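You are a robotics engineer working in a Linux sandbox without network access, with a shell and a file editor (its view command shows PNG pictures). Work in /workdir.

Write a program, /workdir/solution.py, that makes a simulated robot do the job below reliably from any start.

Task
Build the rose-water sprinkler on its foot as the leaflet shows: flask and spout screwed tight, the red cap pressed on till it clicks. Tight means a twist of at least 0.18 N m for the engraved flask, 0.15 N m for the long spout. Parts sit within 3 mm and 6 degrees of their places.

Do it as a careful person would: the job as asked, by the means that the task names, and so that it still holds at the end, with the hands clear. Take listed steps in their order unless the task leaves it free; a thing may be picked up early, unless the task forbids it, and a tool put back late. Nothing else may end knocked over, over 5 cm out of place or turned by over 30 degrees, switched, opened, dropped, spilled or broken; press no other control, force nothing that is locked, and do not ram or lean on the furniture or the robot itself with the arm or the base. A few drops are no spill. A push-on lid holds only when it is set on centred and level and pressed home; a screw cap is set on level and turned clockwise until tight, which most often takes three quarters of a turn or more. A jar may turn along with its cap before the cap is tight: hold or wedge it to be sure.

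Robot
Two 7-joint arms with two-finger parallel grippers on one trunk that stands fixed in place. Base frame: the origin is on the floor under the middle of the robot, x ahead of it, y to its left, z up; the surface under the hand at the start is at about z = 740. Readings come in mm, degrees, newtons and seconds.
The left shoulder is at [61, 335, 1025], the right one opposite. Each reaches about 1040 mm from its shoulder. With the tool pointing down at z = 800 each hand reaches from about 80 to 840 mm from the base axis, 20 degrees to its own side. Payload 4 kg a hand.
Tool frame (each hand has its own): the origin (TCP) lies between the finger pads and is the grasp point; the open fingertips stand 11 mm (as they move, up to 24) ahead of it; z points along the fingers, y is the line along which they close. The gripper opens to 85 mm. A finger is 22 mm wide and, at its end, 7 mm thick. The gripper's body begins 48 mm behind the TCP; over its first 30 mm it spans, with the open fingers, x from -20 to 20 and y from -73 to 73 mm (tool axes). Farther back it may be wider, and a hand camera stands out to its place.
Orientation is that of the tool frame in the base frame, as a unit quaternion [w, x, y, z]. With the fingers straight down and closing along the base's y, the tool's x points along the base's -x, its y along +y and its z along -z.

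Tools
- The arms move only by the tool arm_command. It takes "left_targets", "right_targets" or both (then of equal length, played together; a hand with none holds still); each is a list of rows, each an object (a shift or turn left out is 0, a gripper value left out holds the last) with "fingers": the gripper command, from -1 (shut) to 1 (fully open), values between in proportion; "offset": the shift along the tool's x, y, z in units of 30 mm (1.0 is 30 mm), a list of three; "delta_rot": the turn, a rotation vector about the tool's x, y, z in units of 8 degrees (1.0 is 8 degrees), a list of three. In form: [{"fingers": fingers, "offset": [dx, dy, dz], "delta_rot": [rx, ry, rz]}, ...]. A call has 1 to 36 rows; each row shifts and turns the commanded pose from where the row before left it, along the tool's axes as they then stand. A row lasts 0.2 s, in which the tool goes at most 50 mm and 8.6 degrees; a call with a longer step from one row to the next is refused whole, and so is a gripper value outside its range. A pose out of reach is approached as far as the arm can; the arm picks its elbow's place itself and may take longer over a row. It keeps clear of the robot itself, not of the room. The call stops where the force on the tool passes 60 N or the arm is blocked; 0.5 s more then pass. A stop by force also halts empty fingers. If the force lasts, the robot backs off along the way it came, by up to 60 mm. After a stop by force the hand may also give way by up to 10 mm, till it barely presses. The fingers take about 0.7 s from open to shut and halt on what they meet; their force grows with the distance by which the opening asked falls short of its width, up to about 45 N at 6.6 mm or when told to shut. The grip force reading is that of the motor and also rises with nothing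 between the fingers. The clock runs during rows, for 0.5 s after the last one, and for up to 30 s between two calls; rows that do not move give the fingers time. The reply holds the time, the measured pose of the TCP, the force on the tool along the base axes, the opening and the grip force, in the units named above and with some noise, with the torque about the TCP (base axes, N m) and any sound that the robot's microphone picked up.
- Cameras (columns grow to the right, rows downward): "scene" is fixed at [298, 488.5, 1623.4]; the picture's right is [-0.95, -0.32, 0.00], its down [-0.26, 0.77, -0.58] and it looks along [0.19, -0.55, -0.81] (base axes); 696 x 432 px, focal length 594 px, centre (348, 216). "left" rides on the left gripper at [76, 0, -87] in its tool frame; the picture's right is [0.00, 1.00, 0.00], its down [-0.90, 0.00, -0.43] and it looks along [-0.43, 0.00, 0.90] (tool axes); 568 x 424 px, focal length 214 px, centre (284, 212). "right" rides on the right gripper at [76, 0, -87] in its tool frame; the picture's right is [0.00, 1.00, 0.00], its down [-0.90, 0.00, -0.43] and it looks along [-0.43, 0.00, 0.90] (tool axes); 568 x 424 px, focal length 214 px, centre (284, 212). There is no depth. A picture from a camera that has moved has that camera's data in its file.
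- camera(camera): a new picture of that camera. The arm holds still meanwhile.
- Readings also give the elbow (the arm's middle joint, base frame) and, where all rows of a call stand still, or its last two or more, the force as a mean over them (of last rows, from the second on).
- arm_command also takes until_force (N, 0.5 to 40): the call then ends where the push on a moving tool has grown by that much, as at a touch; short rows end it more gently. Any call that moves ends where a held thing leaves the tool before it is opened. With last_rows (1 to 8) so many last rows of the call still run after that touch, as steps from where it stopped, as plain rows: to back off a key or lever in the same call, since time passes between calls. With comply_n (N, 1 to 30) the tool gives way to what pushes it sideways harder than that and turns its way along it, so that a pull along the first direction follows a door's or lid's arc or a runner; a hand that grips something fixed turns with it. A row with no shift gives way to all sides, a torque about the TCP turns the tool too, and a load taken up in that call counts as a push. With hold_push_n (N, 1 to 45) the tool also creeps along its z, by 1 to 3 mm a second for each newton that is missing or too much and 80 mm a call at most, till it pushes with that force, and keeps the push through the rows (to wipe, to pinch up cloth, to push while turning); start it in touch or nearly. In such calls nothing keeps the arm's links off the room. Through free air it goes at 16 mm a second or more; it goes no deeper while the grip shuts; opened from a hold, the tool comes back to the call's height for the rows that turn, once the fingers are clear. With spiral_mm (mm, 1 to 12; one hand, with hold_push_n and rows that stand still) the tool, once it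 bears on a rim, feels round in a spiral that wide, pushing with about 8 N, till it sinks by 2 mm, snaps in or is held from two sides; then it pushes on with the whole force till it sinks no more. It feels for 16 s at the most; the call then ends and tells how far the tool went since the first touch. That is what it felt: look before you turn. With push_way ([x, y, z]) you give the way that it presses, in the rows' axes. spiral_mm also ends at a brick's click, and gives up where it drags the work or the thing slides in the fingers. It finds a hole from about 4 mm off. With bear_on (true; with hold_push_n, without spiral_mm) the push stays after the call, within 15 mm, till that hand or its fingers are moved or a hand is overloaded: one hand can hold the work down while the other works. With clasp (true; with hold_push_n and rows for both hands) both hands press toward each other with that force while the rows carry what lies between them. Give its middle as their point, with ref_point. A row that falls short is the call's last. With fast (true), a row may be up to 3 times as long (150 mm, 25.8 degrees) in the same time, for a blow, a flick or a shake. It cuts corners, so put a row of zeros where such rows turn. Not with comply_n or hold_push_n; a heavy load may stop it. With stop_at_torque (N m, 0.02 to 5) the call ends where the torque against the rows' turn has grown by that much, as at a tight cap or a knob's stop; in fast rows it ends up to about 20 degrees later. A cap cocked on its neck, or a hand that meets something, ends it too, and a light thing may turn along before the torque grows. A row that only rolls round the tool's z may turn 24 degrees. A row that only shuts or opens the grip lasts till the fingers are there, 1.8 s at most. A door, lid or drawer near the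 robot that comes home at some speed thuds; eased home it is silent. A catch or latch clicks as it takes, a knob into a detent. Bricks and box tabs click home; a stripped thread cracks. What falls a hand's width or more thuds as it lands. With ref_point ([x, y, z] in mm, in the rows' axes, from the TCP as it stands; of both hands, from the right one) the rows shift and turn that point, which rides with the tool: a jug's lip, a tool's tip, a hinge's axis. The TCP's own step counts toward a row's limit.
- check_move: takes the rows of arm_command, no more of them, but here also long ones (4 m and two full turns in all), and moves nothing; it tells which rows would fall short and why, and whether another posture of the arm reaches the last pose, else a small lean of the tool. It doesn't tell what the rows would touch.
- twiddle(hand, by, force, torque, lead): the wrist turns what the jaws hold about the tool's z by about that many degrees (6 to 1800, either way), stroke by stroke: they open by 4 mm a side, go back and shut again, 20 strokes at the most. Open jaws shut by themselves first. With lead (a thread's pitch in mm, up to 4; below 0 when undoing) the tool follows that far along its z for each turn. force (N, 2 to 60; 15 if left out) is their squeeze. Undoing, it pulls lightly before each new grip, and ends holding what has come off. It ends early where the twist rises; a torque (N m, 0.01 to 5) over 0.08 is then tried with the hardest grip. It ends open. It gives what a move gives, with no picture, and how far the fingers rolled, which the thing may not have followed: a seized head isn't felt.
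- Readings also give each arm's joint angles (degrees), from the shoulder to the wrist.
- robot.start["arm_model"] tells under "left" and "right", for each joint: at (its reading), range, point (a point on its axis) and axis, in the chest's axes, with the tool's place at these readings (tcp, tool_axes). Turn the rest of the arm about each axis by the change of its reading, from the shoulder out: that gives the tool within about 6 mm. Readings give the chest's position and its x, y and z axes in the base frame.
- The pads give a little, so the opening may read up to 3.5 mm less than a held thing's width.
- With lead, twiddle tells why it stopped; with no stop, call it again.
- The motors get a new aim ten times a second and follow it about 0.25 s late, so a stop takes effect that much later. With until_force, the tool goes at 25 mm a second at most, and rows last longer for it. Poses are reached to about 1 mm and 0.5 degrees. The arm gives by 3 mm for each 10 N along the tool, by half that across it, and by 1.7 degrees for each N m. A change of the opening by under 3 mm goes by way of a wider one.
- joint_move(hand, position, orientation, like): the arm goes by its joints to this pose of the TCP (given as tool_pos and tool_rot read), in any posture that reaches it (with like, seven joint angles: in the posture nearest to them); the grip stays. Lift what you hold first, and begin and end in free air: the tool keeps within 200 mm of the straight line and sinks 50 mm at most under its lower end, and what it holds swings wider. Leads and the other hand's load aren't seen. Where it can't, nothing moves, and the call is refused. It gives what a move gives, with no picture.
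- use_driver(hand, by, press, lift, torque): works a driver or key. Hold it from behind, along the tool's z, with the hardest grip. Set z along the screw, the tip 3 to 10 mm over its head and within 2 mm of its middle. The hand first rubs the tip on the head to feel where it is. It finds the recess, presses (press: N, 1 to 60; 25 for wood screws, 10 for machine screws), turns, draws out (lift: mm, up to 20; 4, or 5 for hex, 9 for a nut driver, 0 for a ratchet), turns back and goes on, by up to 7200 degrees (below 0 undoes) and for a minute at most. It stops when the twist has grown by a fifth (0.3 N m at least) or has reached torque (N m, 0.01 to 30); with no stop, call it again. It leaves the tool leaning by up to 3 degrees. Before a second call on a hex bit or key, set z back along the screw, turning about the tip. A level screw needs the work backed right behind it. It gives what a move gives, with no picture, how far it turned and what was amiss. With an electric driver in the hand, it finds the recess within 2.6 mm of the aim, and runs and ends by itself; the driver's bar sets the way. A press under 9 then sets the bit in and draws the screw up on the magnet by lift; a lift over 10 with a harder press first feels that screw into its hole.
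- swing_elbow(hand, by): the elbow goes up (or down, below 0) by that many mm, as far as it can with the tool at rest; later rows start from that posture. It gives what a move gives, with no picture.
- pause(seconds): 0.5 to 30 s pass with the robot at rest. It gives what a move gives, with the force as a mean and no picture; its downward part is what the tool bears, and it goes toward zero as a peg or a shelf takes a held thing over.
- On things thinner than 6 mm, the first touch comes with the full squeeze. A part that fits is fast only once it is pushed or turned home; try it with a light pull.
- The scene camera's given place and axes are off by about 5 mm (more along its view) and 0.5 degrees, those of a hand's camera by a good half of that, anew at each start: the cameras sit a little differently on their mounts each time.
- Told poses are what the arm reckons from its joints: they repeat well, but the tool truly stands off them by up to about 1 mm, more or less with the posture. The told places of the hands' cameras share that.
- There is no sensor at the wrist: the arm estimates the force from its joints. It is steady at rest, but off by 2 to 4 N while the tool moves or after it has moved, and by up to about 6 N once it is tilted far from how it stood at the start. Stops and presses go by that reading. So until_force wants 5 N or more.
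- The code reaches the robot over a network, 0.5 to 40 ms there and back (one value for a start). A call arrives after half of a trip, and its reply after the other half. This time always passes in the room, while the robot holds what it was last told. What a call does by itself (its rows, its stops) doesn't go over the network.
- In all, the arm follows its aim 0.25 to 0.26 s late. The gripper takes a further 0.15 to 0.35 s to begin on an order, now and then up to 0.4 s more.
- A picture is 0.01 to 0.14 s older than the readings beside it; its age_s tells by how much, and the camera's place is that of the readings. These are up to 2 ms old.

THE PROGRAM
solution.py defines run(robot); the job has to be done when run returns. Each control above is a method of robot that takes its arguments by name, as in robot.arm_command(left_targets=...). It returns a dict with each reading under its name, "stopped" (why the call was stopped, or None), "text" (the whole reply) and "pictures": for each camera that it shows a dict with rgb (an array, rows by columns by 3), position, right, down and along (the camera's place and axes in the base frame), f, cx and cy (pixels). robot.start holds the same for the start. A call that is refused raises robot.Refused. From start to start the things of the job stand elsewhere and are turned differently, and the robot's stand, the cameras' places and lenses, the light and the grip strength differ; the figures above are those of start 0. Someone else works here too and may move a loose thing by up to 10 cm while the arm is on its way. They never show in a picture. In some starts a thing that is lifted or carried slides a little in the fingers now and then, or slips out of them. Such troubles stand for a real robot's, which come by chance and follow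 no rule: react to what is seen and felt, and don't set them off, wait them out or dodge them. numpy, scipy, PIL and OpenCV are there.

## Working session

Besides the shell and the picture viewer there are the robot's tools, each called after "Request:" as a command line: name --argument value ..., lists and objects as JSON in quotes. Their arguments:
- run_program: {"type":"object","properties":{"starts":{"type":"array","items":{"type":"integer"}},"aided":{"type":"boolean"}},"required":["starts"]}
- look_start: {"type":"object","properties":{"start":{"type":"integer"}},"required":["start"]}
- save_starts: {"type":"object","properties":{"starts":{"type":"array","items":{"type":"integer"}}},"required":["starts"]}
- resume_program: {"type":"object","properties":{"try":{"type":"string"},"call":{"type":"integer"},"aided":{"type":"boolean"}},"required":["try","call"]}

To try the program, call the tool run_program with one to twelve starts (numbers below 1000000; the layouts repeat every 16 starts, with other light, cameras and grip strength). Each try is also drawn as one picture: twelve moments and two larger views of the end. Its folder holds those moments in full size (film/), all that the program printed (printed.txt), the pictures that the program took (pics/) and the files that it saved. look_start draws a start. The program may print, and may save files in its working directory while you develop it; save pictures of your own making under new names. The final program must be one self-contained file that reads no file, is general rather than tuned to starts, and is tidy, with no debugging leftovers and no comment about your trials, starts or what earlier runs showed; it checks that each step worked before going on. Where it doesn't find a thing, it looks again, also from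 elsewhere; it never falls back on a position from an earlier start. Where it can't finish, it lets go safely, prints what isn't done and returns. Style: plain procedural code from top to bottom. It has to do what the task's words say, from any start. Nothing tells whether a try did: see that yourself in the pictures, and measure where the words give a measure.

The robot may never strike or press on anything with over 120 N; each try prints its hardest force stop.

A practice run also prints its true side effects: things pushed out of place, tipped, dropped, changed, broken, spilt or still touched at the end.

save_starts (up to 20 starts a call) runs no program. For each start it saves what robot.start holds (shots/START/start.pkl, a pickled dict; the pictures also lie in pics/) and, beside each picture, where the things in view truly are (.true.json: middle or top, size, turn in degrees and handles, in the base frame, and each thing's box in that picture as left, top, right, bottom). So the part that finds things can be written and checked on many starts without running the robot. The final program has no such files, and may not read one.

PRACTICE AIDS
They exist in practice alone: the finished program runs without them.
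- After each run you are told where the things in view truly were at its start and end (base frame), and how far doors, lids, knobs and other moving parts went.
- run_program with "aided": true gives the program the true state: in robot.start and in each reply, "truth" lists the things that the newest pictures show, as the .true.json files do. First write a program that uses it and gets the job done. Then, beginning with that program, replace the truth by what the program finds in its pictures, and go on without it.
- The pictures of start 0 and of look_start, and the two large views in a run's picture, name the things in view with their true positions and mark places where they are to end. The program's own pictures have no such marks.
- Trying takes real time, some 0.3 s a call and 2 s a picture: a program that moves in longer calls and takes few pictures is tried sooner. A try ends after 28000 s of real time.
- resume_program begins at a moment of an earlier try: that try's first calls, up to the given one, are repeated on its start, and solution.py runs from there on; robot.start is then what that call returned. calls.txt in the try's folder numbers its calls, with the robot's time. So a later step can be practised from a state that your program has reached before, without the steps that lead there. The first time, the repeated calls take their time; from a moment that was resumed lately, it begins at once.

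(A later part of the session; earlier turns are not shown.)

View /workdir/m19_g0.png

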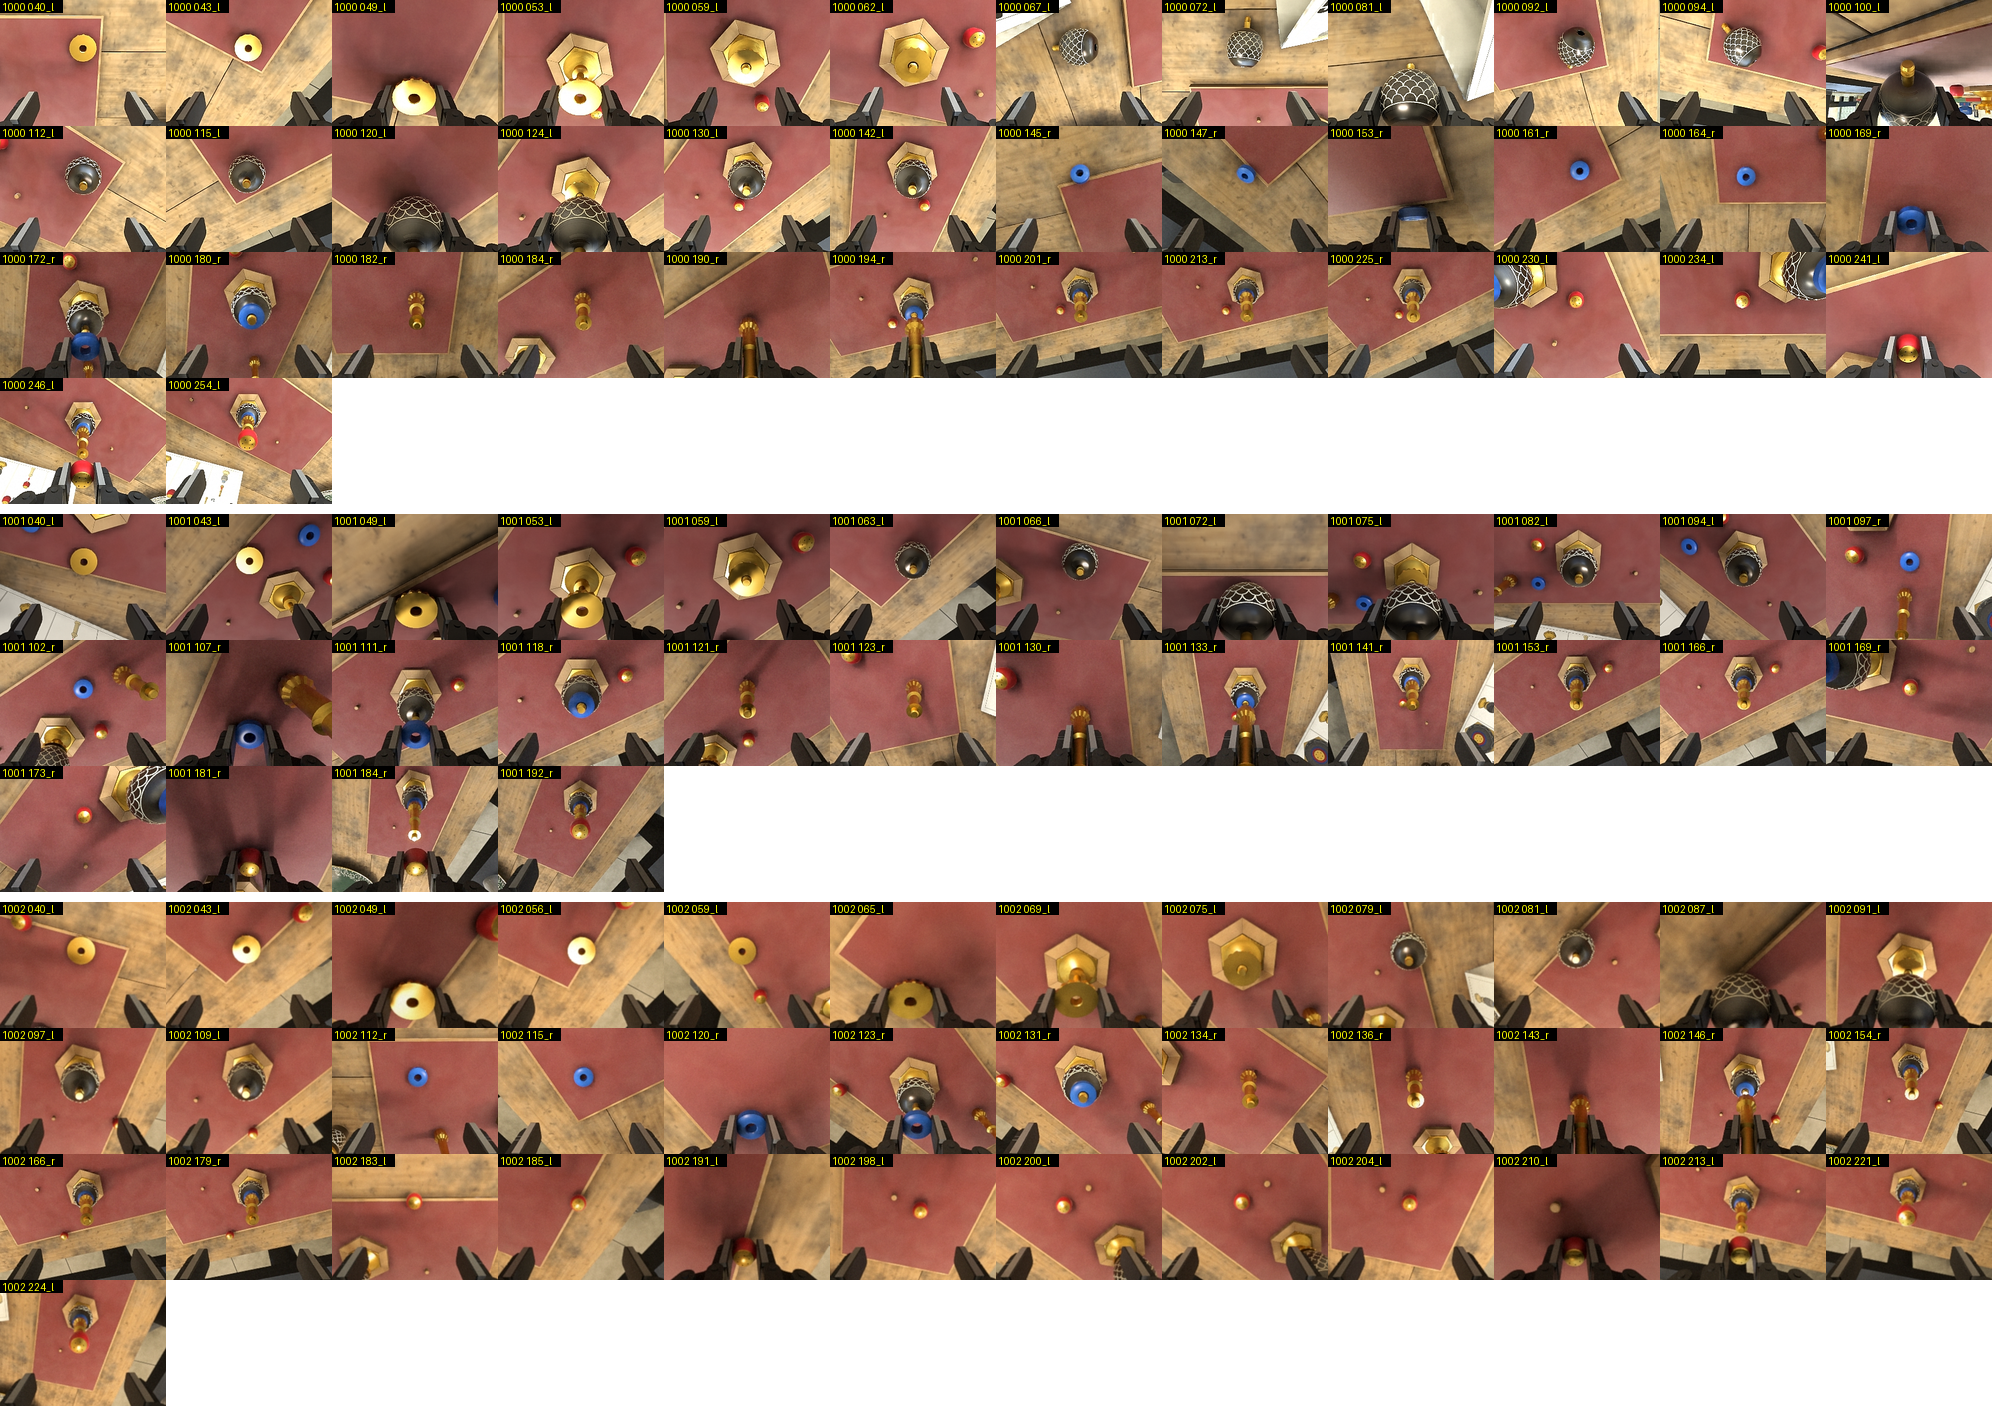

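View /workdir/m19_g1.png

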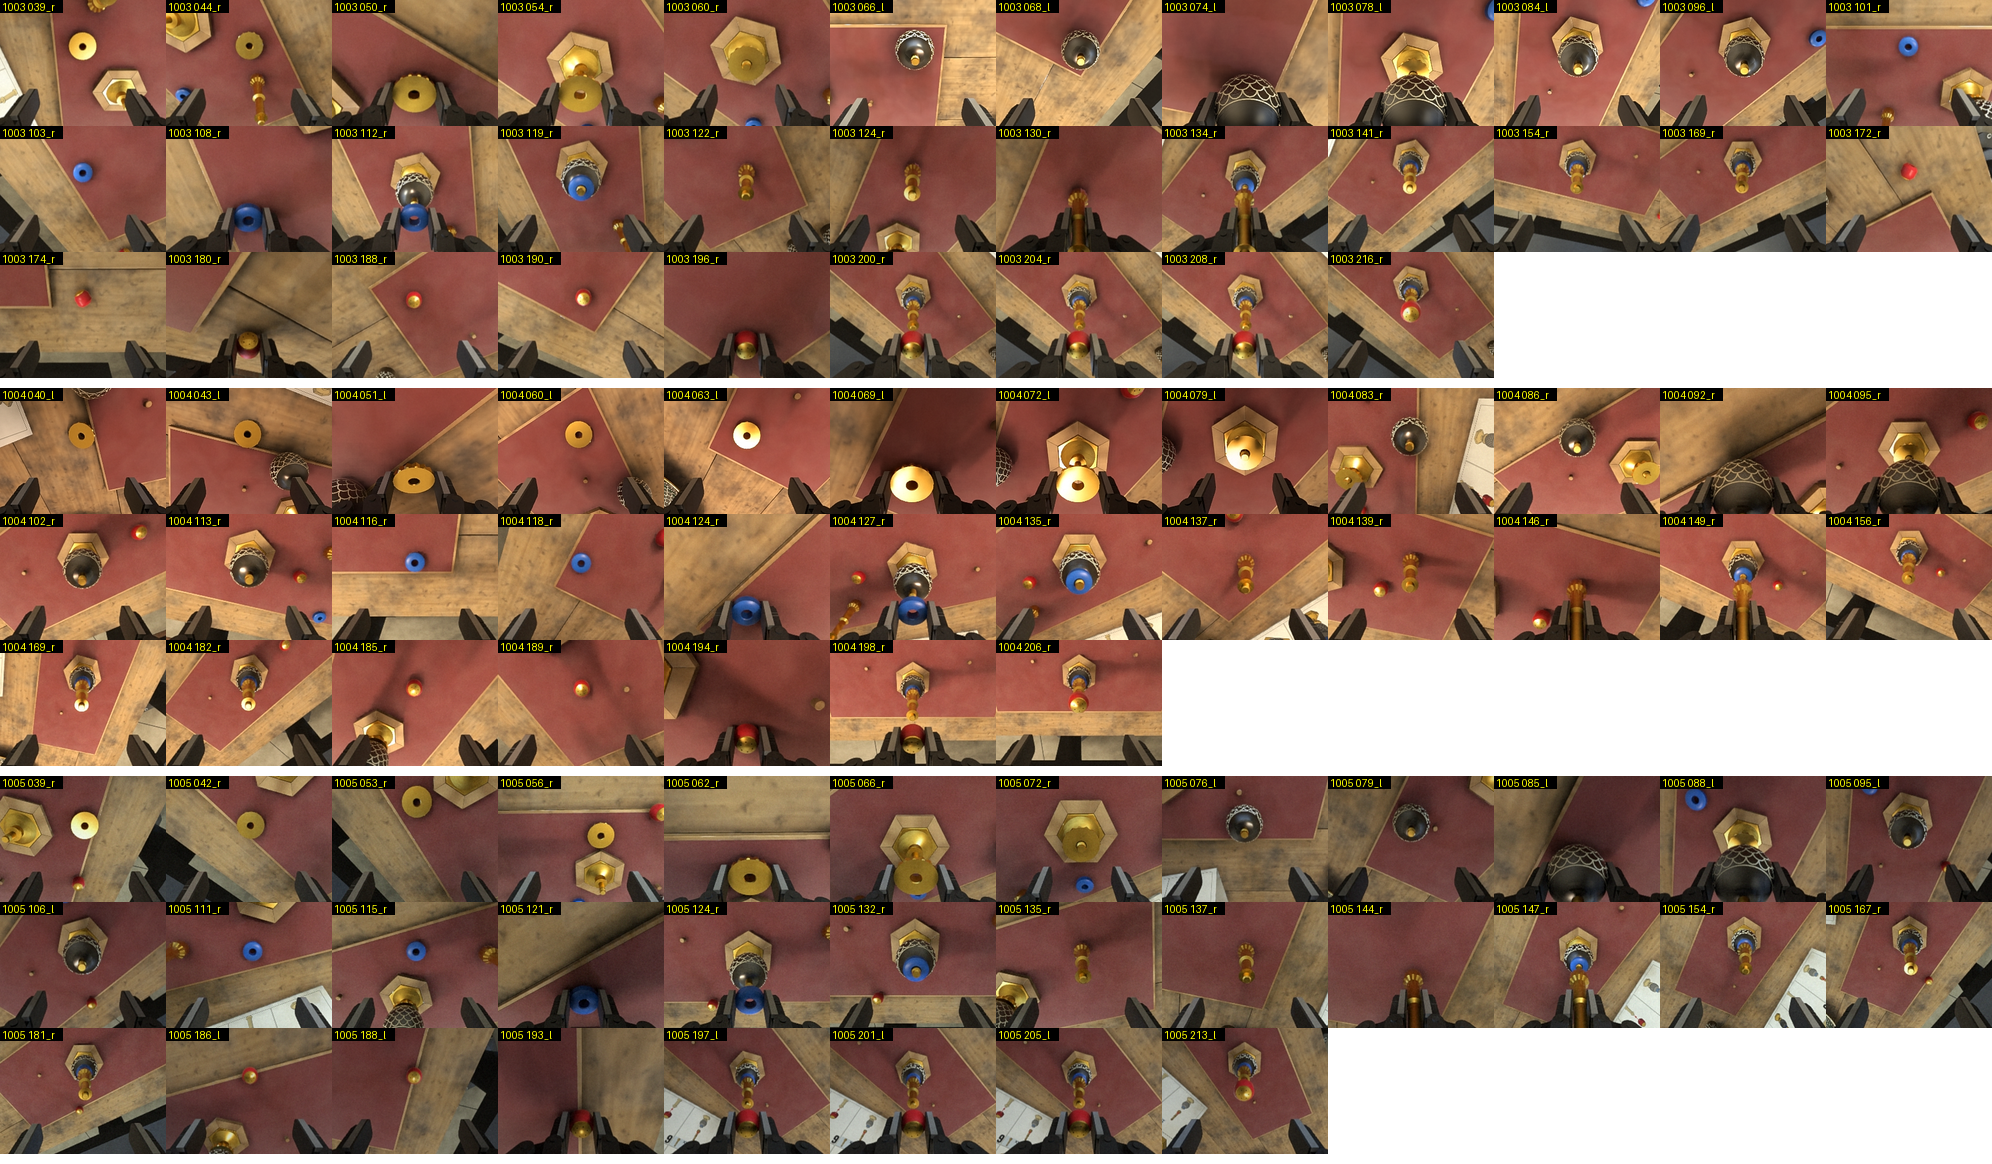

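View /workdir/m19_g2.png

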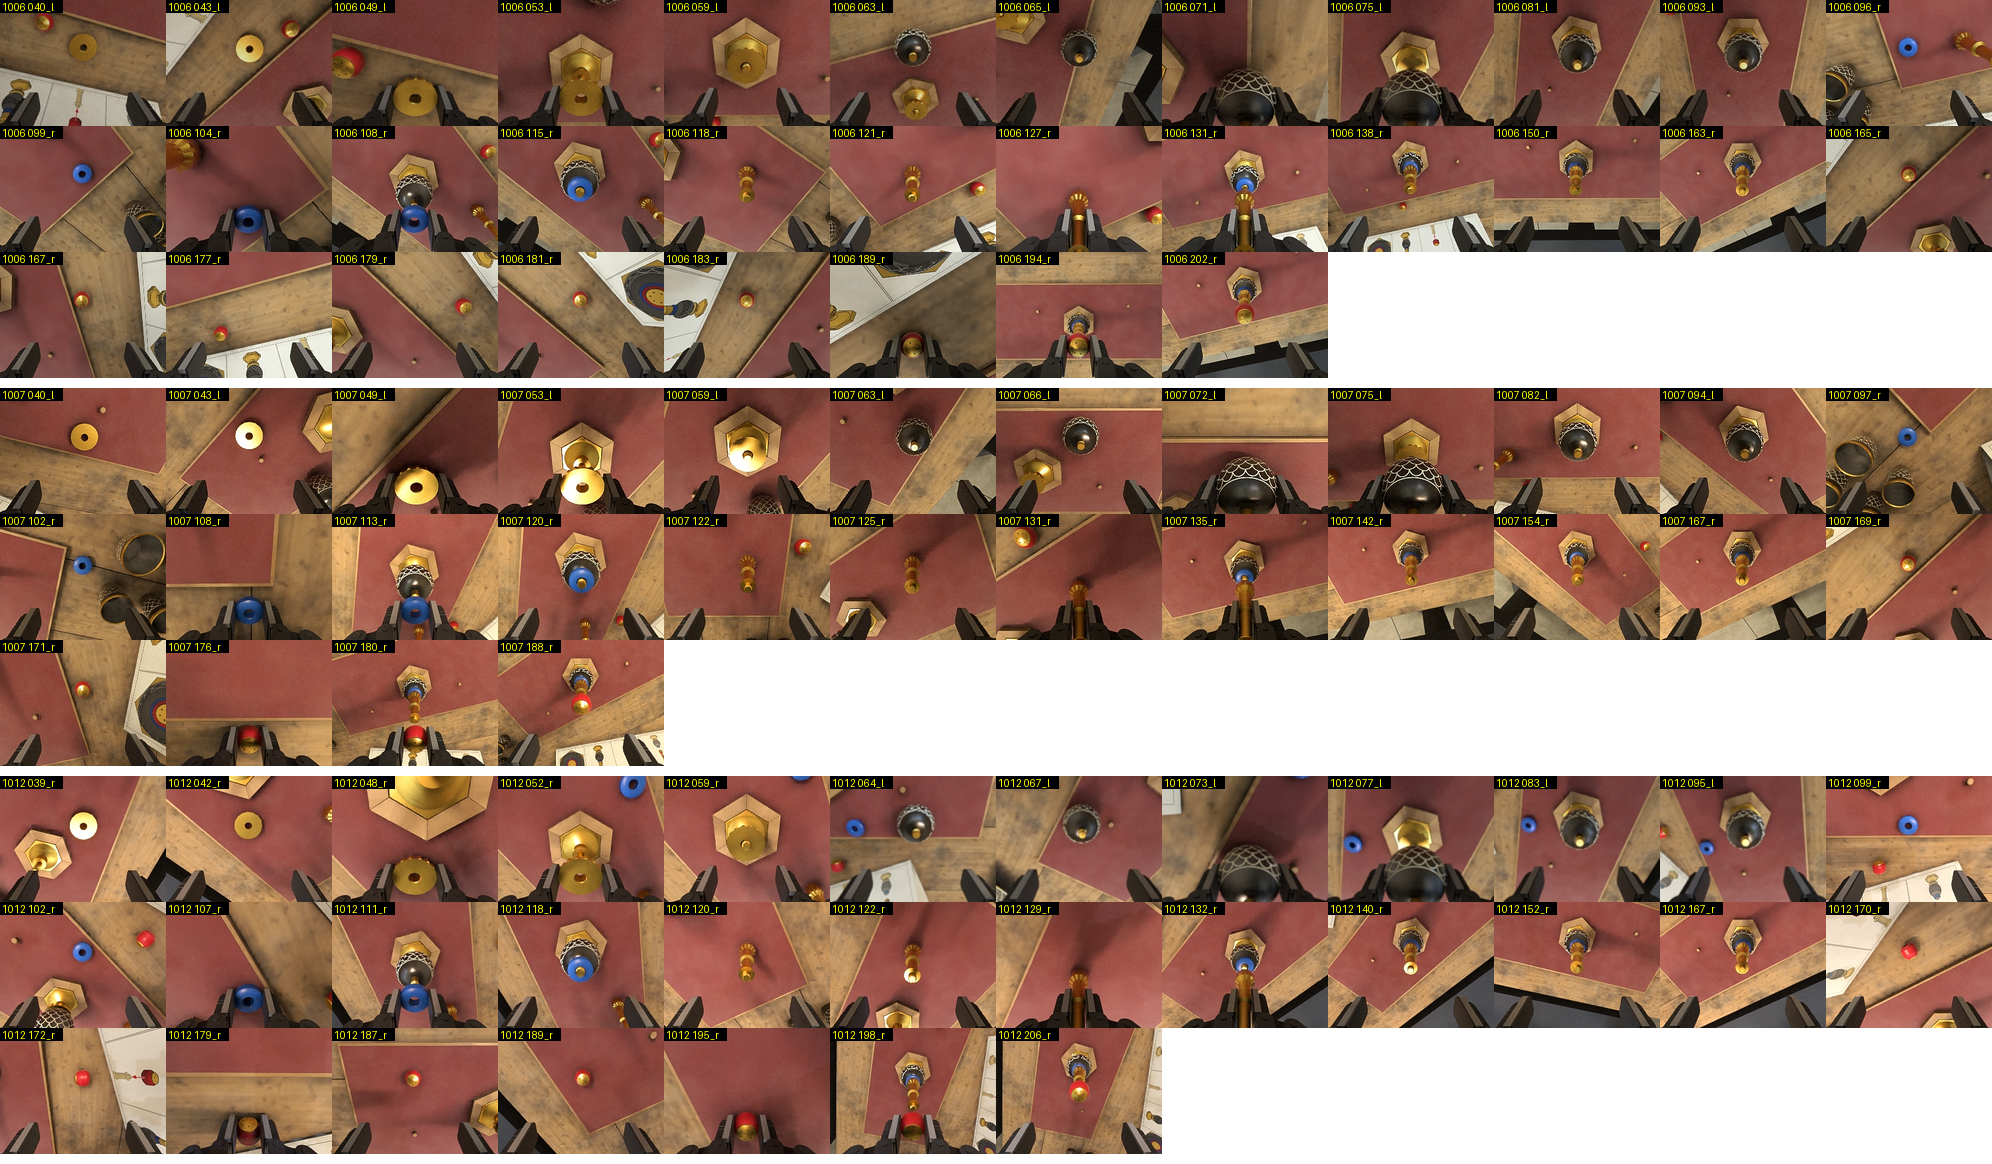

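View /workdir/m19_g3.png

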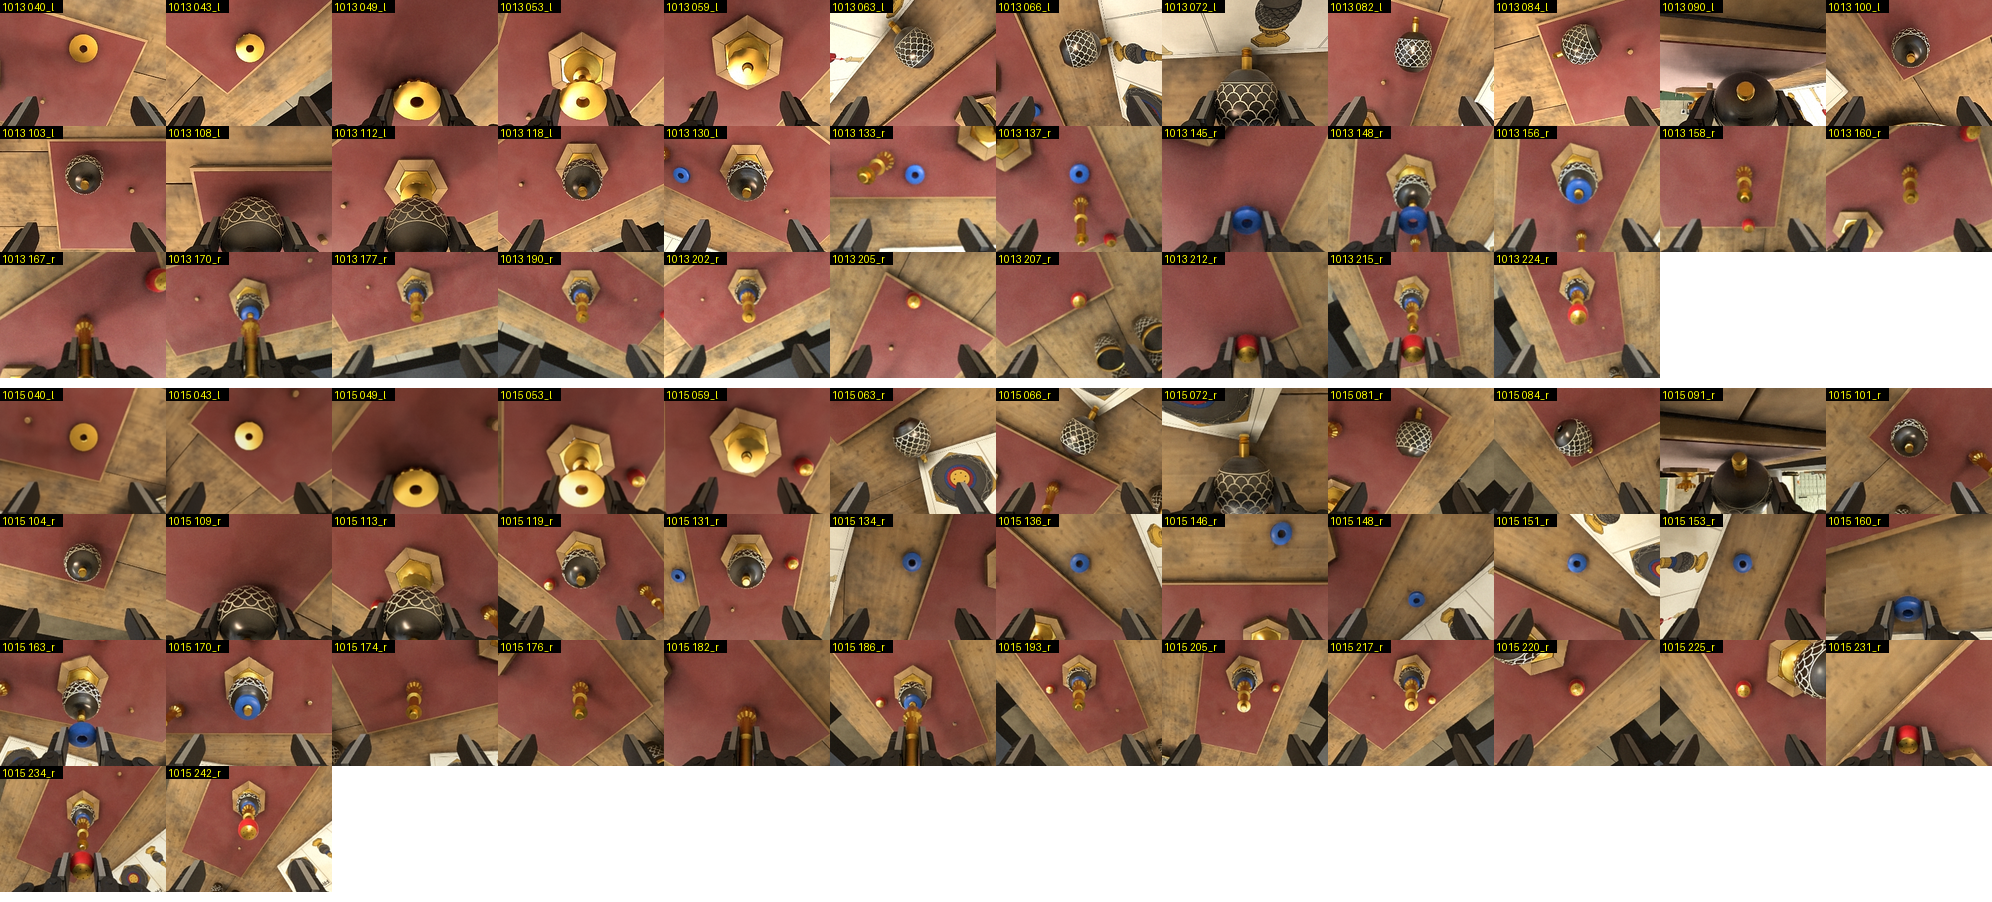

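```bash
cd /workdir; cat src/dev.py; cat mk.sh mkf.sh
```

```text
import pickle as _pk, os as _os
np.set_printoptions(precision=1, suppress=True, linewidth=200)
_LOG = open('log.txt', 'w')
def log(*a):
    print(*a, file=_LOG, flush=True)
_N = [0]
_T = {}
def _upd(tr):
    for t in tr or []: _T[t['name']] = t
def keep(job, hand, reply):
    _N[0] += 1
    _os.makedirs('data', exist_ok=True)
    pic = dict(reply['pictures'][hand]); pic['png'] = cv2.imencode('.png', pic.pop('rgb'))[1]
    _upd(reply.get('truth'))
    cam = job.cameras.get(hand)
    _pk.dump(dict(hand=hand, pic=pic, truth=reply.get('truth'), pose=tool_pose(job, hand), width=job.now[hand + '_width'], time=job.now['time'],
                  camera=cam, board=job.board, loose=job.loose, built=len(job.stack)), open('data/%03d.pkl' % _N[0], 'wb'))
    log('pic', _N[0], hand, 't', job.now['time'])
def begin(job):
    for h in HANDS: keep(job, h, job.robot.start)
    _upd(job.robot.start.get('truth'))
def extra(r):
    keys = ('time', '_tool_', '_force:', '_moment', '_width', '_joint angles', '_elbow', 'chest', 'joints allow', 'mean force')
    return ' | '.join(l[:150] for l in r['text'].split('\n') if not any(k in l.split(':')[0] + ':' for k in keys))
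def told(job, part, pose):
    if pose is None: return 'None'
    s = 'mid %s tilt %.0f az %.0f merit %.2f' % (pose.place + pose.axis * part.height / 2, angle_between(pose.axis, UP), np.degrees(np.arctan2(pose.axis[1], pose.axis[0])), pose.merit)
    t = _T.get(part.name)
    return s + (' TRUE %s tilt %s' % (t['centre'], t['tilt']) if t else '')
def true_hold(job, hand, part, hold):
    t = _T.get(part.name)
    if not t: return ''
    p, R = tool_pose(job, hand)
    return 'err %s tilt %s' % ((np.array(t['centre']) - p) @ R - hold.place - hold.frame[:, 2] * part.height / 2, t['tilt'])
def true_turn(job, hand, part):
    if 'truth' not in job.robot.start: return ''
    _upd(job.robot.camera(camera=hand).get('truth'))
    t = _T.get(part.name)
    return 'TRUE', t['centre'], 'yaw', t['yaw'], 'tilt', t['tilt'], 'flask yaw', _T['engraved flask']['yaw']
#!/bin/bash
# dev build: with logging
cd /workdir && cat src/a_head.py src/b_kin.py src/dev.py src/c_view.py src/d_parts.py src/e_look.py src/f_handle.py > solution.py && python3 -m pyflakes solution.py 2>/dev/null; python3 -c "import ast;ast.parse(open('/workdir/solution.py').read())"; wc -l solution.py
#!/bin/bash
# final build: no logging
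cd /workdir && python3 - <<'E2'
import re,ast
s=''.join(open('src/%s.py'%f).read() for f in 'a_head b_kin c_view d_parts e_look f_handle'.split())
s=''.join(l for l in s.splitlines(True) if not l.rstrip().endswith('#DEV'))
s=s.replace(' as refusal:',':')
s=re.sub(r'\n{4,}','\n\n\n',s).rstrip()+'\n'
t=ast.parse(s)
assert not re.search(r'\blog\(',s.replace('np.log(','').replace("log(red","").replace("log(green",""))
open('solution.py','w').write(s)
names={n.id for n in ast.walk(t) if isinstance(n,ast.Name) and isinstance(n.ctx,ast.Load)}
stored={n.id for n in ast.walk(t) if isinstance(n,ast.Name) and isinstance(n.ctx,ast.Store)}|{n.name for n in ast.walk(t) if isinstance(n,ast.FunctionDef)}|{n.arg for n in ast.walk(t) if isinstance(n,ast.arg)}
import builtins
print('unused',stored-names,'undefined',names-stored-set(dir(builtins)))
print(len(s.splitlines()),'lines; longest',max(map(len,s.splitlines())))
E2
```

```bash
cd /workdir && for d in runs/018_start80 runs/018_start83; do echo == $d; grep -n -i -E "twiddle|torque|moment|twist|base" $d/printed.txt | cut -c1-260 | head -30; done
```

```text
== runs/018_start80
== runs/018_start83
```

```bash
cd /workdir && ls runs/018_start80; grep -n -A22 "^def tighten_by_base" src/f_handle.py; for s in 80 81 82 83 84 85 86 87 89 90 93 55; do echo == $s; grep -h -i -E "twiddle|torque|moment|twist|base|screw" runs/018_start$s/log.txt | cut -c1-330; done
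```

```text
calls.txt
data
film
film.png
log.txt
pics
printed.txt
solution.py
347:def tighten_by_base(job, hand, part):
348-    """Gives the spout its last turn by its wide base, as the fingers slip on its thin stem. True if they had it by the base."""
349-    if not reach_on_stack(job, hand, part, new_hold(part, 40, 7, waist=17), 45, -40):
350-        return False
351-    turned = abs(set_fingers(job, hand, 0) - 2 * part.radius) < 3
352-    log('bulb', job.now[hand + '_width'], job.now[hand + '_finger_force'])  #DEV
353-    if turned:
354-        rows = [{"delta_rot": list(-UP @ tool_pose(job, hand)[1] / 2)}] * 10
355-        turned = send(job, hand, rows, ref_point=[0, 0, tip_reach(part.width) - 7], stop_at_torque=1.0)
356-        turned = turned or "torque" in str(job.now["stopped"])
357-        log('   stroke', job.now[hand + '_moment'], job.now[hand + '_force'], extra(job.now))  #DEV
358-    set_fingers(job, hand, 45)
359-    log('   turned', true_turn(job, hand, SPOUT))  #DEV
360-    rise(job, hand, part.height + 15)
361-    return turned
362-
363-
364-def press_home(job, hand, part):
365-    """Presses on the cap with the shut fingertips. True if it clicked."""
366-    if reach_on_stack(job, hand, part, new_hold(part, 0, -3, waist=part.height + part.proud), 0):
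367-        press(job, hand, 22)
368-        rise(job, hand, 40)
369-    return job.clicked
== 80
twiddle [514.9 -19.3 838.7] 69.5 fingers rolled: 870.0 | strokes: 6
twiddle [514.9 -19.3 839.5] 69.5 fingers rolled: 219.0 | strokes: 4 | stopped: the twist at the wrist rose to the torque asked for
twiddle [515.2 -20.  945.3] 22.4 fingers rolled: 940.0 | strokes: 6
twiddle [515.2 -20.3 945.1] 22.4 fingers rolled: 135.0 | strokes: 3 | stopped: the twist at the wrist rose to the torque asked for
== 81
twiddle [415.4  79.4 838.8] 70.4 fingers rolled: 910.0 | strokes: 6
twiddle [415.3  79.6 839.2] 70.4 fingers rolled: 181.0 | strokes: 4 | stopped: the twist at the wrist rose to the torque asked for
twiddle [414.5  80.4 944.8] 22.3 fingers rolled: 880.0 | strokes: 6
twiddle [415.3  79.8 944.4] 22.3 fingers rolled: 193.0 | strokes: 4 | stopped: the twist at the wrist rose to the torque asked for
== 82
twiddle [514.8  30.1 838.3] 69.6 fingers rolled: 940.0 | strokes: 6
twiddle [514.4  29.9 838.7] 69.3 fingers rolled: 135.0 | strokes: 3 | stopped: the twist at the wrist rose to the torque asked for
twiddle [515.3  30.2 945.8] 22.3 fingers rolled: 830.0 | strokes: 6
twiddle [515.   30.2 945.3] 22.3 fingers rolled: 245.0 | strokes: 4 | stopped: the twist at the wrist rose to the torque asked for
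== 83
twiddle [465.1  29.7 839. ] 71.3 fingers rolled: 870.0 | strokes: 6
twiddle [465.4  29.8 839.7] 71.5 fingers rolled: 219.0 | strokes: 4 | stopped: the twist at the wrist rose to the torque asked for
twiddle [467.   30.5 944.9] 22.4 fingers rolled: 950.0 | strokes: 6
twiddle [466.8  28.8 944.5] 22.4 fingers rolled: 120.0 | strokes: 3 | stopped: the twist at the wrist rose to the torque asked for
== 84
twiddle [415.2 -70.2 838.9] 71.2 fingers rolled: 820.0 | strokes: 6
twiddle [414.6 -70.  839.4] 71.2 fingers rolled: 270.0 | strokes: 4 | stopped: the twist at the wrist rose to the torque asked for
twiddle [415.2 -70.  943.7] 22.8 fingers rolled: 960.0 | strokes: 6
twiddle [414.8 -70.2 943.3] 22.3 fingers rolled: 150.0 | strokes: 4 | stopped: the twist at the wrist rose to the torque asked for
== 85
twiddle [464.7  80.3 838.7] 69.6 fingers rolled: 790.0 | strokes: 5
twiddle [465.1  80.1 838.5] 69.6 fingers rolled: 296.0 | strokes: 4 | stopped: the twist at the wrist rose to the torque asked for
twiddle [465.   80.6 944.3] 22.3 fingers rolled: 900.0 | strokes: 6
twiddle [465.   80.5 943.4] 22.3 fingers rolled: 181.0 | strokes: 4 | stopped: the twist at the wrist rose to the torque asked for
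== 86
twiddle [564.2 -70.1 837.8] 70.4 fingers rolled: 1030.0 | strokes: 6
twiddle [564.4 -69.5 838.7] 70.4 fingers rolled: 71.0 | strokes: 3 | stopped: the twist at the wrist rose to the torque asked for
twiddle [565.1 -69.5 945.3] 22.4 fingers rolled: 900.0 | strokes: 6
twiddle [564.4 -69.8 945.1] 22.4 fingers rolled: 152.0 | strokes: 3 | stopped: the twist at the wrist rose to the torque asked for
== 87
twiddle [515.2 -69.7 838.4] 70.7 fingers rolled: 800.0 | strokes: 5
twiddle [515.5 -70.1 839.3] 70.7 fingers rolled: 296.0 | strokes: 4 | stopped: the twist at the wrist rose to the torque asked for
twiddle [514.5 -69.9 944.5] 22.4 fingers rolled: 920.0 | strokes: 6
twiddle [514.  -69.9 944.3] 22.4 fingers rolled: 144.0 | strokes: 3 | stopped: the twist at the wrist rose to the torque asked for
== 89
twiddle [515.6  29.5 839.1] 70.4 fingers rolled: 870.0 | strokes: 6
twiddle [515.5  29.7 839.6] 69.7 fingers rolled: 219.0 | strokes: 4 | stopped: the twist at the wrist rose to the torque asked for
twiddle [515.3  30.  944.7] 22.1 fingers rolled: 860.0 | strokes: 6
twiddle [514.4  30.  944.3] 22.3 fingers rolled: 219.0 | strokes: 4 | stopped: the twist at the wrist rose to the torque asked for
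== 90
twiddle [514.8  80.1 838.8] 70.8 fingers rolled: 920.0 | strokes: 6
twiddle [515.3  80.2 839.3] 71.3 fingers rolled: 144.0 | strokes: 3 | stopped: the twist at the wrist rose to the torque asked for
twiddle [514.9  80.  943.5] 22.3 fingers rolled: 1030.0 | strokes: 6
twiddle [515.1  80.7 944. ] 22.3 fingers rolled: 185.0 | strokes: 4 | stopped: the twist at the wrist rose to the torque asked for
== 93
twiddle [464.3 -70.7 840.6] 71.0 fingers rolled: 760.0 | strokes: 5
twiddle [464.4 -70.6 840.3] 71.8 fingers rolled: 322.0 | strokes: 4 | stopped: the twist at the wrist rose to the torque asked for
twiddle [464.5 -71.1 945.5] 22.4 fingers rolled: 1020.0 | strokes: 6
twiddle [465.3 -71.6 945.5] 22.4 fingers rolled: 71.0 | strokes: 4 | stopped: the twist at the wrist rose to the torque asked for
== 55
twiddle [515.5 -70.8 838.3] 70.7 fingers rolled: 920.0 | strokes: 6
twiddle [515.4 -70.3 838.6] 71.0 fingers rolled: 144.0 | strokes: 3 | stopped: the twist at the wrist rose to the torque asked for
twiddle [514.9 -69.7 944.3] 22.6 fingers rolled: 1010.0 | strokes: 6
twiddle [514.5 -70.1 944.3] 22.6 fingers rolled: 71.0 | strokes: 3 | stopped: the twist at the wrist rose to the torque asked for
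```

```bash
cd /workdir && for s in 80 81 82 83 84 85 86 87 89 90 93 55; do echo == $s; grep -h -E -B0 "bulb|stroke \[|   turned|TRUE.*yaw" runs/018_start$s/log.txt | cut -c1-260; done; grep -n -A16 "^def twiddle" src/f_handle.py; grep -n -A22 "^def screw_down" src/f_handle.py
```

```text
== 80
   turned engraved flask 1089.0 ('TRUE', [515.0, -20.0, 838.0], 'yaw', -140.0, 'tilt', 0, 'flask yaw', -140.0)
--
   turned long spout 1075.0 ('TRUE', [515.0, -19.0, 924.0], 'yaw', -78.0, 'tilt', 0, 'flask yaw', -141.0)
--
bulb 25.8 38.7
   stroke [0.43, -0.08, 0.0] [0.8, 2.0, -3.4] 
   turned ('TRUE', [515.0, -20.0, 924.0], 'yaw', -92.0, 'tilt', 0, 'flask yaw', -143.0)
== 81
   turned engraved flask 1091.0 ('TRUE', [415.0, 80.0, 838.0], 'yaw', 155.0, 'tilt', 0, 'flask yaw', 155.0)
--
   turned long spout 1073.0 ('TRUE', [415.0, 80.0, 924.0], 'yaw', 101.0, 'tilt', 0, 'flask yaw', 155.0)
--
bulb 25.9 27.9
   stroke [0.18, -0.31, -0.23] [0.0, 0.5, 2.2] 
   turned ('TRUE', [415.0, 80.0, 924.0], 'yaw', 93.0, 'tilt', 0, 'flask yaw', 152.0)
== 82
   turned engraved flask 1075.0 ('TRUE', [515.0, 30.0, 838.0], 'yaw', -1.0, 'tilt', 0, 'flask yaw', -1.0)
--
   turned long spout 1075.0 ('TRUE', [515.0, 30.0, 924.0], 'yaw', -83.0, 'tilt', 0, 'flask yaw', -1.0)
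--
bulb 25.5 31.0
   stroke [0.13, -0.19, 0.1] [1.3, 3.1, -0.2] 
   turned ('TRUE', [515.0, 30.0, 924.0], 'yaw', -93.0, 'tilt', 0, 'flask yaw', -3.0)
== 83
   turned engraved flask 1089.0 ('TRUE', [465.0, 30.0, 838.0], 'yaw', -42.0, 'tilt', 0, 'flask yaw', -42.0)
--
   turned long spout 1070.0 ('TRUE', [465.0, 30.0, 924.0], 'yaw', -80.0, 'tilt', 0, 'flask yaw', -43.0)
--
bulb 25.6 25.6
   stroke [-0.01, -0.06, 0.28] [1.6, -0.6, -0.1] 
   turned ('TRUE', [465.0, 30.0, 924.0], 'yaw', -93.0, 'tilt', 0, 'flask yaw', -45.0)
== 84
   turned engraved flask 1090.0 ('TRUE', [415.0, -70.0, 838.0], 'yaw', -6.0, 'tilt', 0, 'flask yaw', -6.0)
--
   turned long spout 1110.0 ('TRUE', [415.0, -70.0, 924.0], 'yaw', -84.0, 'tilt', 0, 'flask yaw', -9.0)
--
bulb 25.6 21.7
   stroke [0.42, 0.04, 0.34] [0.4, 1.2, 0.3] 
   turned ('TRUE', [415.0, -70.0, 924.0], 'yaw', -90.0, 'tilt', 0, 'flask yaw', -10.0)
== 85
   turned engraved flask 1086.0 ('TRUE', [465.0, 80.0, 838.0], 'yaw', -46.0, 'tilt', 0, 'flask yaw', -46.0)
--
   turned long spout 1081.0 ('TRUE', [465.0, 80.0, 924.0], 'yaw', -82.0, 'tilt', 0, 'flask yaw', -45.0)
--
bulb 25.7 24.7
   stroke [0.11, 0.06, 0.47] [2.0, -3.3, -0.3] 
   turned ('TRUE', [465.0, 80.0, 924.0], 'yaw', -93.0, 'tilt', 0, 'flask yaw', -48.0)
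== 86
   turned engraved flask 1101.0 ('TRUE', [565.0, -70.0, 838.0], 'yaw', 44.0, 'tilt', 0, 'flask yaw', 44.0)
--
   turned long spout 1052.0 ('TRUE', [565.0, -70.0, 924.0], 'yaw', -85.0, 'tilt', 0, 'flask yaw', 44.0)
--
bulb 25.9 38.4
   stroke [0.63, 0.26, 0.12] [-1.6, -1.1, -3.1] 
   turned ('TRUE', [565.0, -70.0, 924.0], 'yaw', -97.0, 'tilt', 0, 'flask yaw', 41.0)
== 87
   turned engraved flask 1096.0 ('TRUE', [515.0, -70.0, 838.0], 'yaw', -179.0, 'tilt', 0, 'flask yaw', -179.0)
--
   turned long spout 1064.0 ('TRUE', [515.0, -70.0, 924.0], 'yaw', -83.0, 'tilt', 0, 'flask yaw', -179.0)
--
bulb 25.9 41.8
   stroke [0.12, -0.12, 0.26] [1.2, 1.7, -1.2] 
   turned ('TRUE', [515.0, -70.0, 924.0], 'yaw', -97.0, 'tilt', 0, 'flask yaw', 178.0)
== 89
   turned engraved flask 1089.0 ('TRUE', [515.0, 30.0, 838.0], 'yaw', 5.0, 'tilt', 0, 'flask yaw', 5.0)
--
   turned long spout 1079.0 ('TRUE', [515.0, 30.0, 924.0], 'yaw', 109.0, 'tilt', 0, 'flask yaw', 5.0)
--
bulb 26.0 39.9
   stroke [-0.42, -0.4, -0.01] [-0.5, 6.9, -1.2] 
   turned ('TRUE', [515.0, 30.0, 924.0], 'yaw', 95.0, 'tilt', 0, 'flask yaw', 2.0)
== 90
   turned engraved flask 1064.0 ('TRUE', [515.0, 80.0, 838.0], 'yaw', -165.0, 'tilt', 0, 'flask yaw', -165.0)
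--
   turned long spout 1215.0 ('TRUE', [515.0, 80.0, 924.0], 'yaw', -53.0, 'tilt', 0, 'flask yaw', -167.0)
--
bulb 26.1 23.7
   stroke [0.45, 0.16, 0.3] [-1.3, -1.0, 0.6] 
   turned ('TRUE', [515.0, 80.0, 924.0], 'yaw', -59.0, 'tilt', 0, 'flask yaw', -169.0)
== 93
   turned engraved flask 1082.0 ('TRUE', [465.0, -70.0, 838.0], 'yaw', -146.0, 'tilt', 0, 'flask yaw', -146.0)
--
   turned long spout 1091.0 ('TRUE', [465.0, -70.0, 924.0], 'yaw', -81.0, 'tilt', 0, 'flask yaw', -148.0)
--
bulb 25.5 22.1
   stroke [-0.3, -0.12, 0.28] [2.7, 4.6, 0.6] 
   turned ('TRUE', [465.0, -70.0, 924.0], 'yaw', -92.0, 'tilt', 0, 'flask yaw', -150.0)
== 55
   turned engraved flask 1064.0 ('TRUE', [515.0, -70.0, 838.0], 'yaw', -175.0, 'tilt', 0, 'flask yaw', -175.0)
--
   turned long spout 1081.0 ('TRUE', [515.0, -69.0, 924.0], 'yaw', -84.0, 'tilt', 0, 'flask yaw', -176.0)
--
bulb 25.9 39.2
   stroke [0.25, 0.14, 0.47] [-0.1, -0.7, -1.2] 
   turned ('TRUE', [515.0, -70.0, 924.0], 'yaw', -97.0, 'tilt', 0, 'flask yaw', -178.0)
311:def twiddle(job, hand, way, torque):
312-    """Turns what is between the jaws, clockwise or back, till something stops it. Returns how far, and what stopped it."""
313-    turned, job.aim[hand] = 0, None
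314-    for _ in range(3):
315-        try:
316-            job.now = job.robot.twiddle(hand=hand, by=way * 1500, force=20, torque=torque, lead=way * THREAD_PITCH)
317-        except job.robot.Refused:
318-            break
319-        turned += abs(job.now["fingers rolled"])
320-        log('twiddle', tool_pose(job, hand)[0], job.now[hand + '_width'], extra(job.now))  #DEV
321-        if job.now["stopped"]:
322-            return turned, job.now["stopped"]
323-    return turned, ""
324-
325-
326-def screw_down(job, hand, part):
327-    """Screws the part that was set on down to its seat. True if it ran the length of its thread and came tight.
326:def screw_down(job, hand, part):
327-    """Screws the part that was set on down to its seat. True if it ran the length of its thread and came tight.
328-
329-    Otherwise it is undone and set on anew.
330-    """
331-    hold = new_hold(part, 0, part.bite)
332-    if not reach_on_stack(job, hand, part, new_hold(part, 0, part.bite, waist=part.waist + part.proud), part.width + 16):
333-        return False
334-    turned, stop = twiddle(job, hand, 1, part.torque)
335-    log('   turned', part.name, turned, true_turn(job, hand, part))  #DEV
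336-    tight = "twist" in stop and turned > 0.75 * THREAD_TURN
337-    if not tight and "come off" in twiddle(job, hand, -1, 0.6)[1]:
338-        job.loose[part.name] = held_pose(job, hand, hold)
339-        set_fingers(job, hand, 0)
340-        rise(job, hand, 30)
341-        deliver(job, hand, part, hold, stack_goals(job, part))
342-    else:
343-        let_go(job, hand, part, stack_pose(job, part.seat))
344-    return tight
345-
346-
347-def tighten_by_base(job, hand, part):
348-    """Gives the spout its last turn by its wide base, as the fingers slip on its thin stem. True if they had it by the base."""
```

```bash
cd /workdir && ls runs | head -40 | tr '\n' ' '; echo; grep -l "stop_at_torque" runs/00*/solution.py runs/01[0-2]*/solution.py; for d in runs/00* runs/01[0-2]*; do n=$(grep -c -i -E "torque|twist" $d/printed.txt); echo "$d $n $(wc -l < $d/printed.txt)"; done
```

```text
002_start0 003_start0 004_start15 005_start9 006_start9 007_start9 008_start9 009_start9 010_start9 011_start18 011_start24 012_start16 012_start17 012_start19 012_start20 012_start21 012_start22 012_start23 012_start27 012_start28 012_start29 012_start30 012_start31 013_start32 013_start34 013_start40 013_start41 014_start34 015_start34 016_start48 016_start49 016_start51 016_start52 016_start53 016_start54 016_start55 016_start59 016_start60 016_start61 016_start62 
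runs/008_start9/solution.py
runs/002_start0 0 39
runs/003_start0 0 23
runs/004_start15 0 11
runs/005_start9 0 0
runs/006_start9 0 0
runs/007_start9 0 0
runs/008_start9 0 0
runs/009_start9 0 0
runs/010_start9 0 0
runs/011_start18 0 0
runs/011_start24 0 0
runs/012_start16 0 0
runs/012_start17 0 0
runs/012_start19 0 0
runs/012_start20 0 0
runs/012_start21 0 0
runs/012_start22 0 0
runs/012_start23 0 0
runs/012_start27 0 0
runs/012_start28 0 0
runs/012_start29 0 0
runs/012_start30 0 0
runs/012_start31 0 0
```

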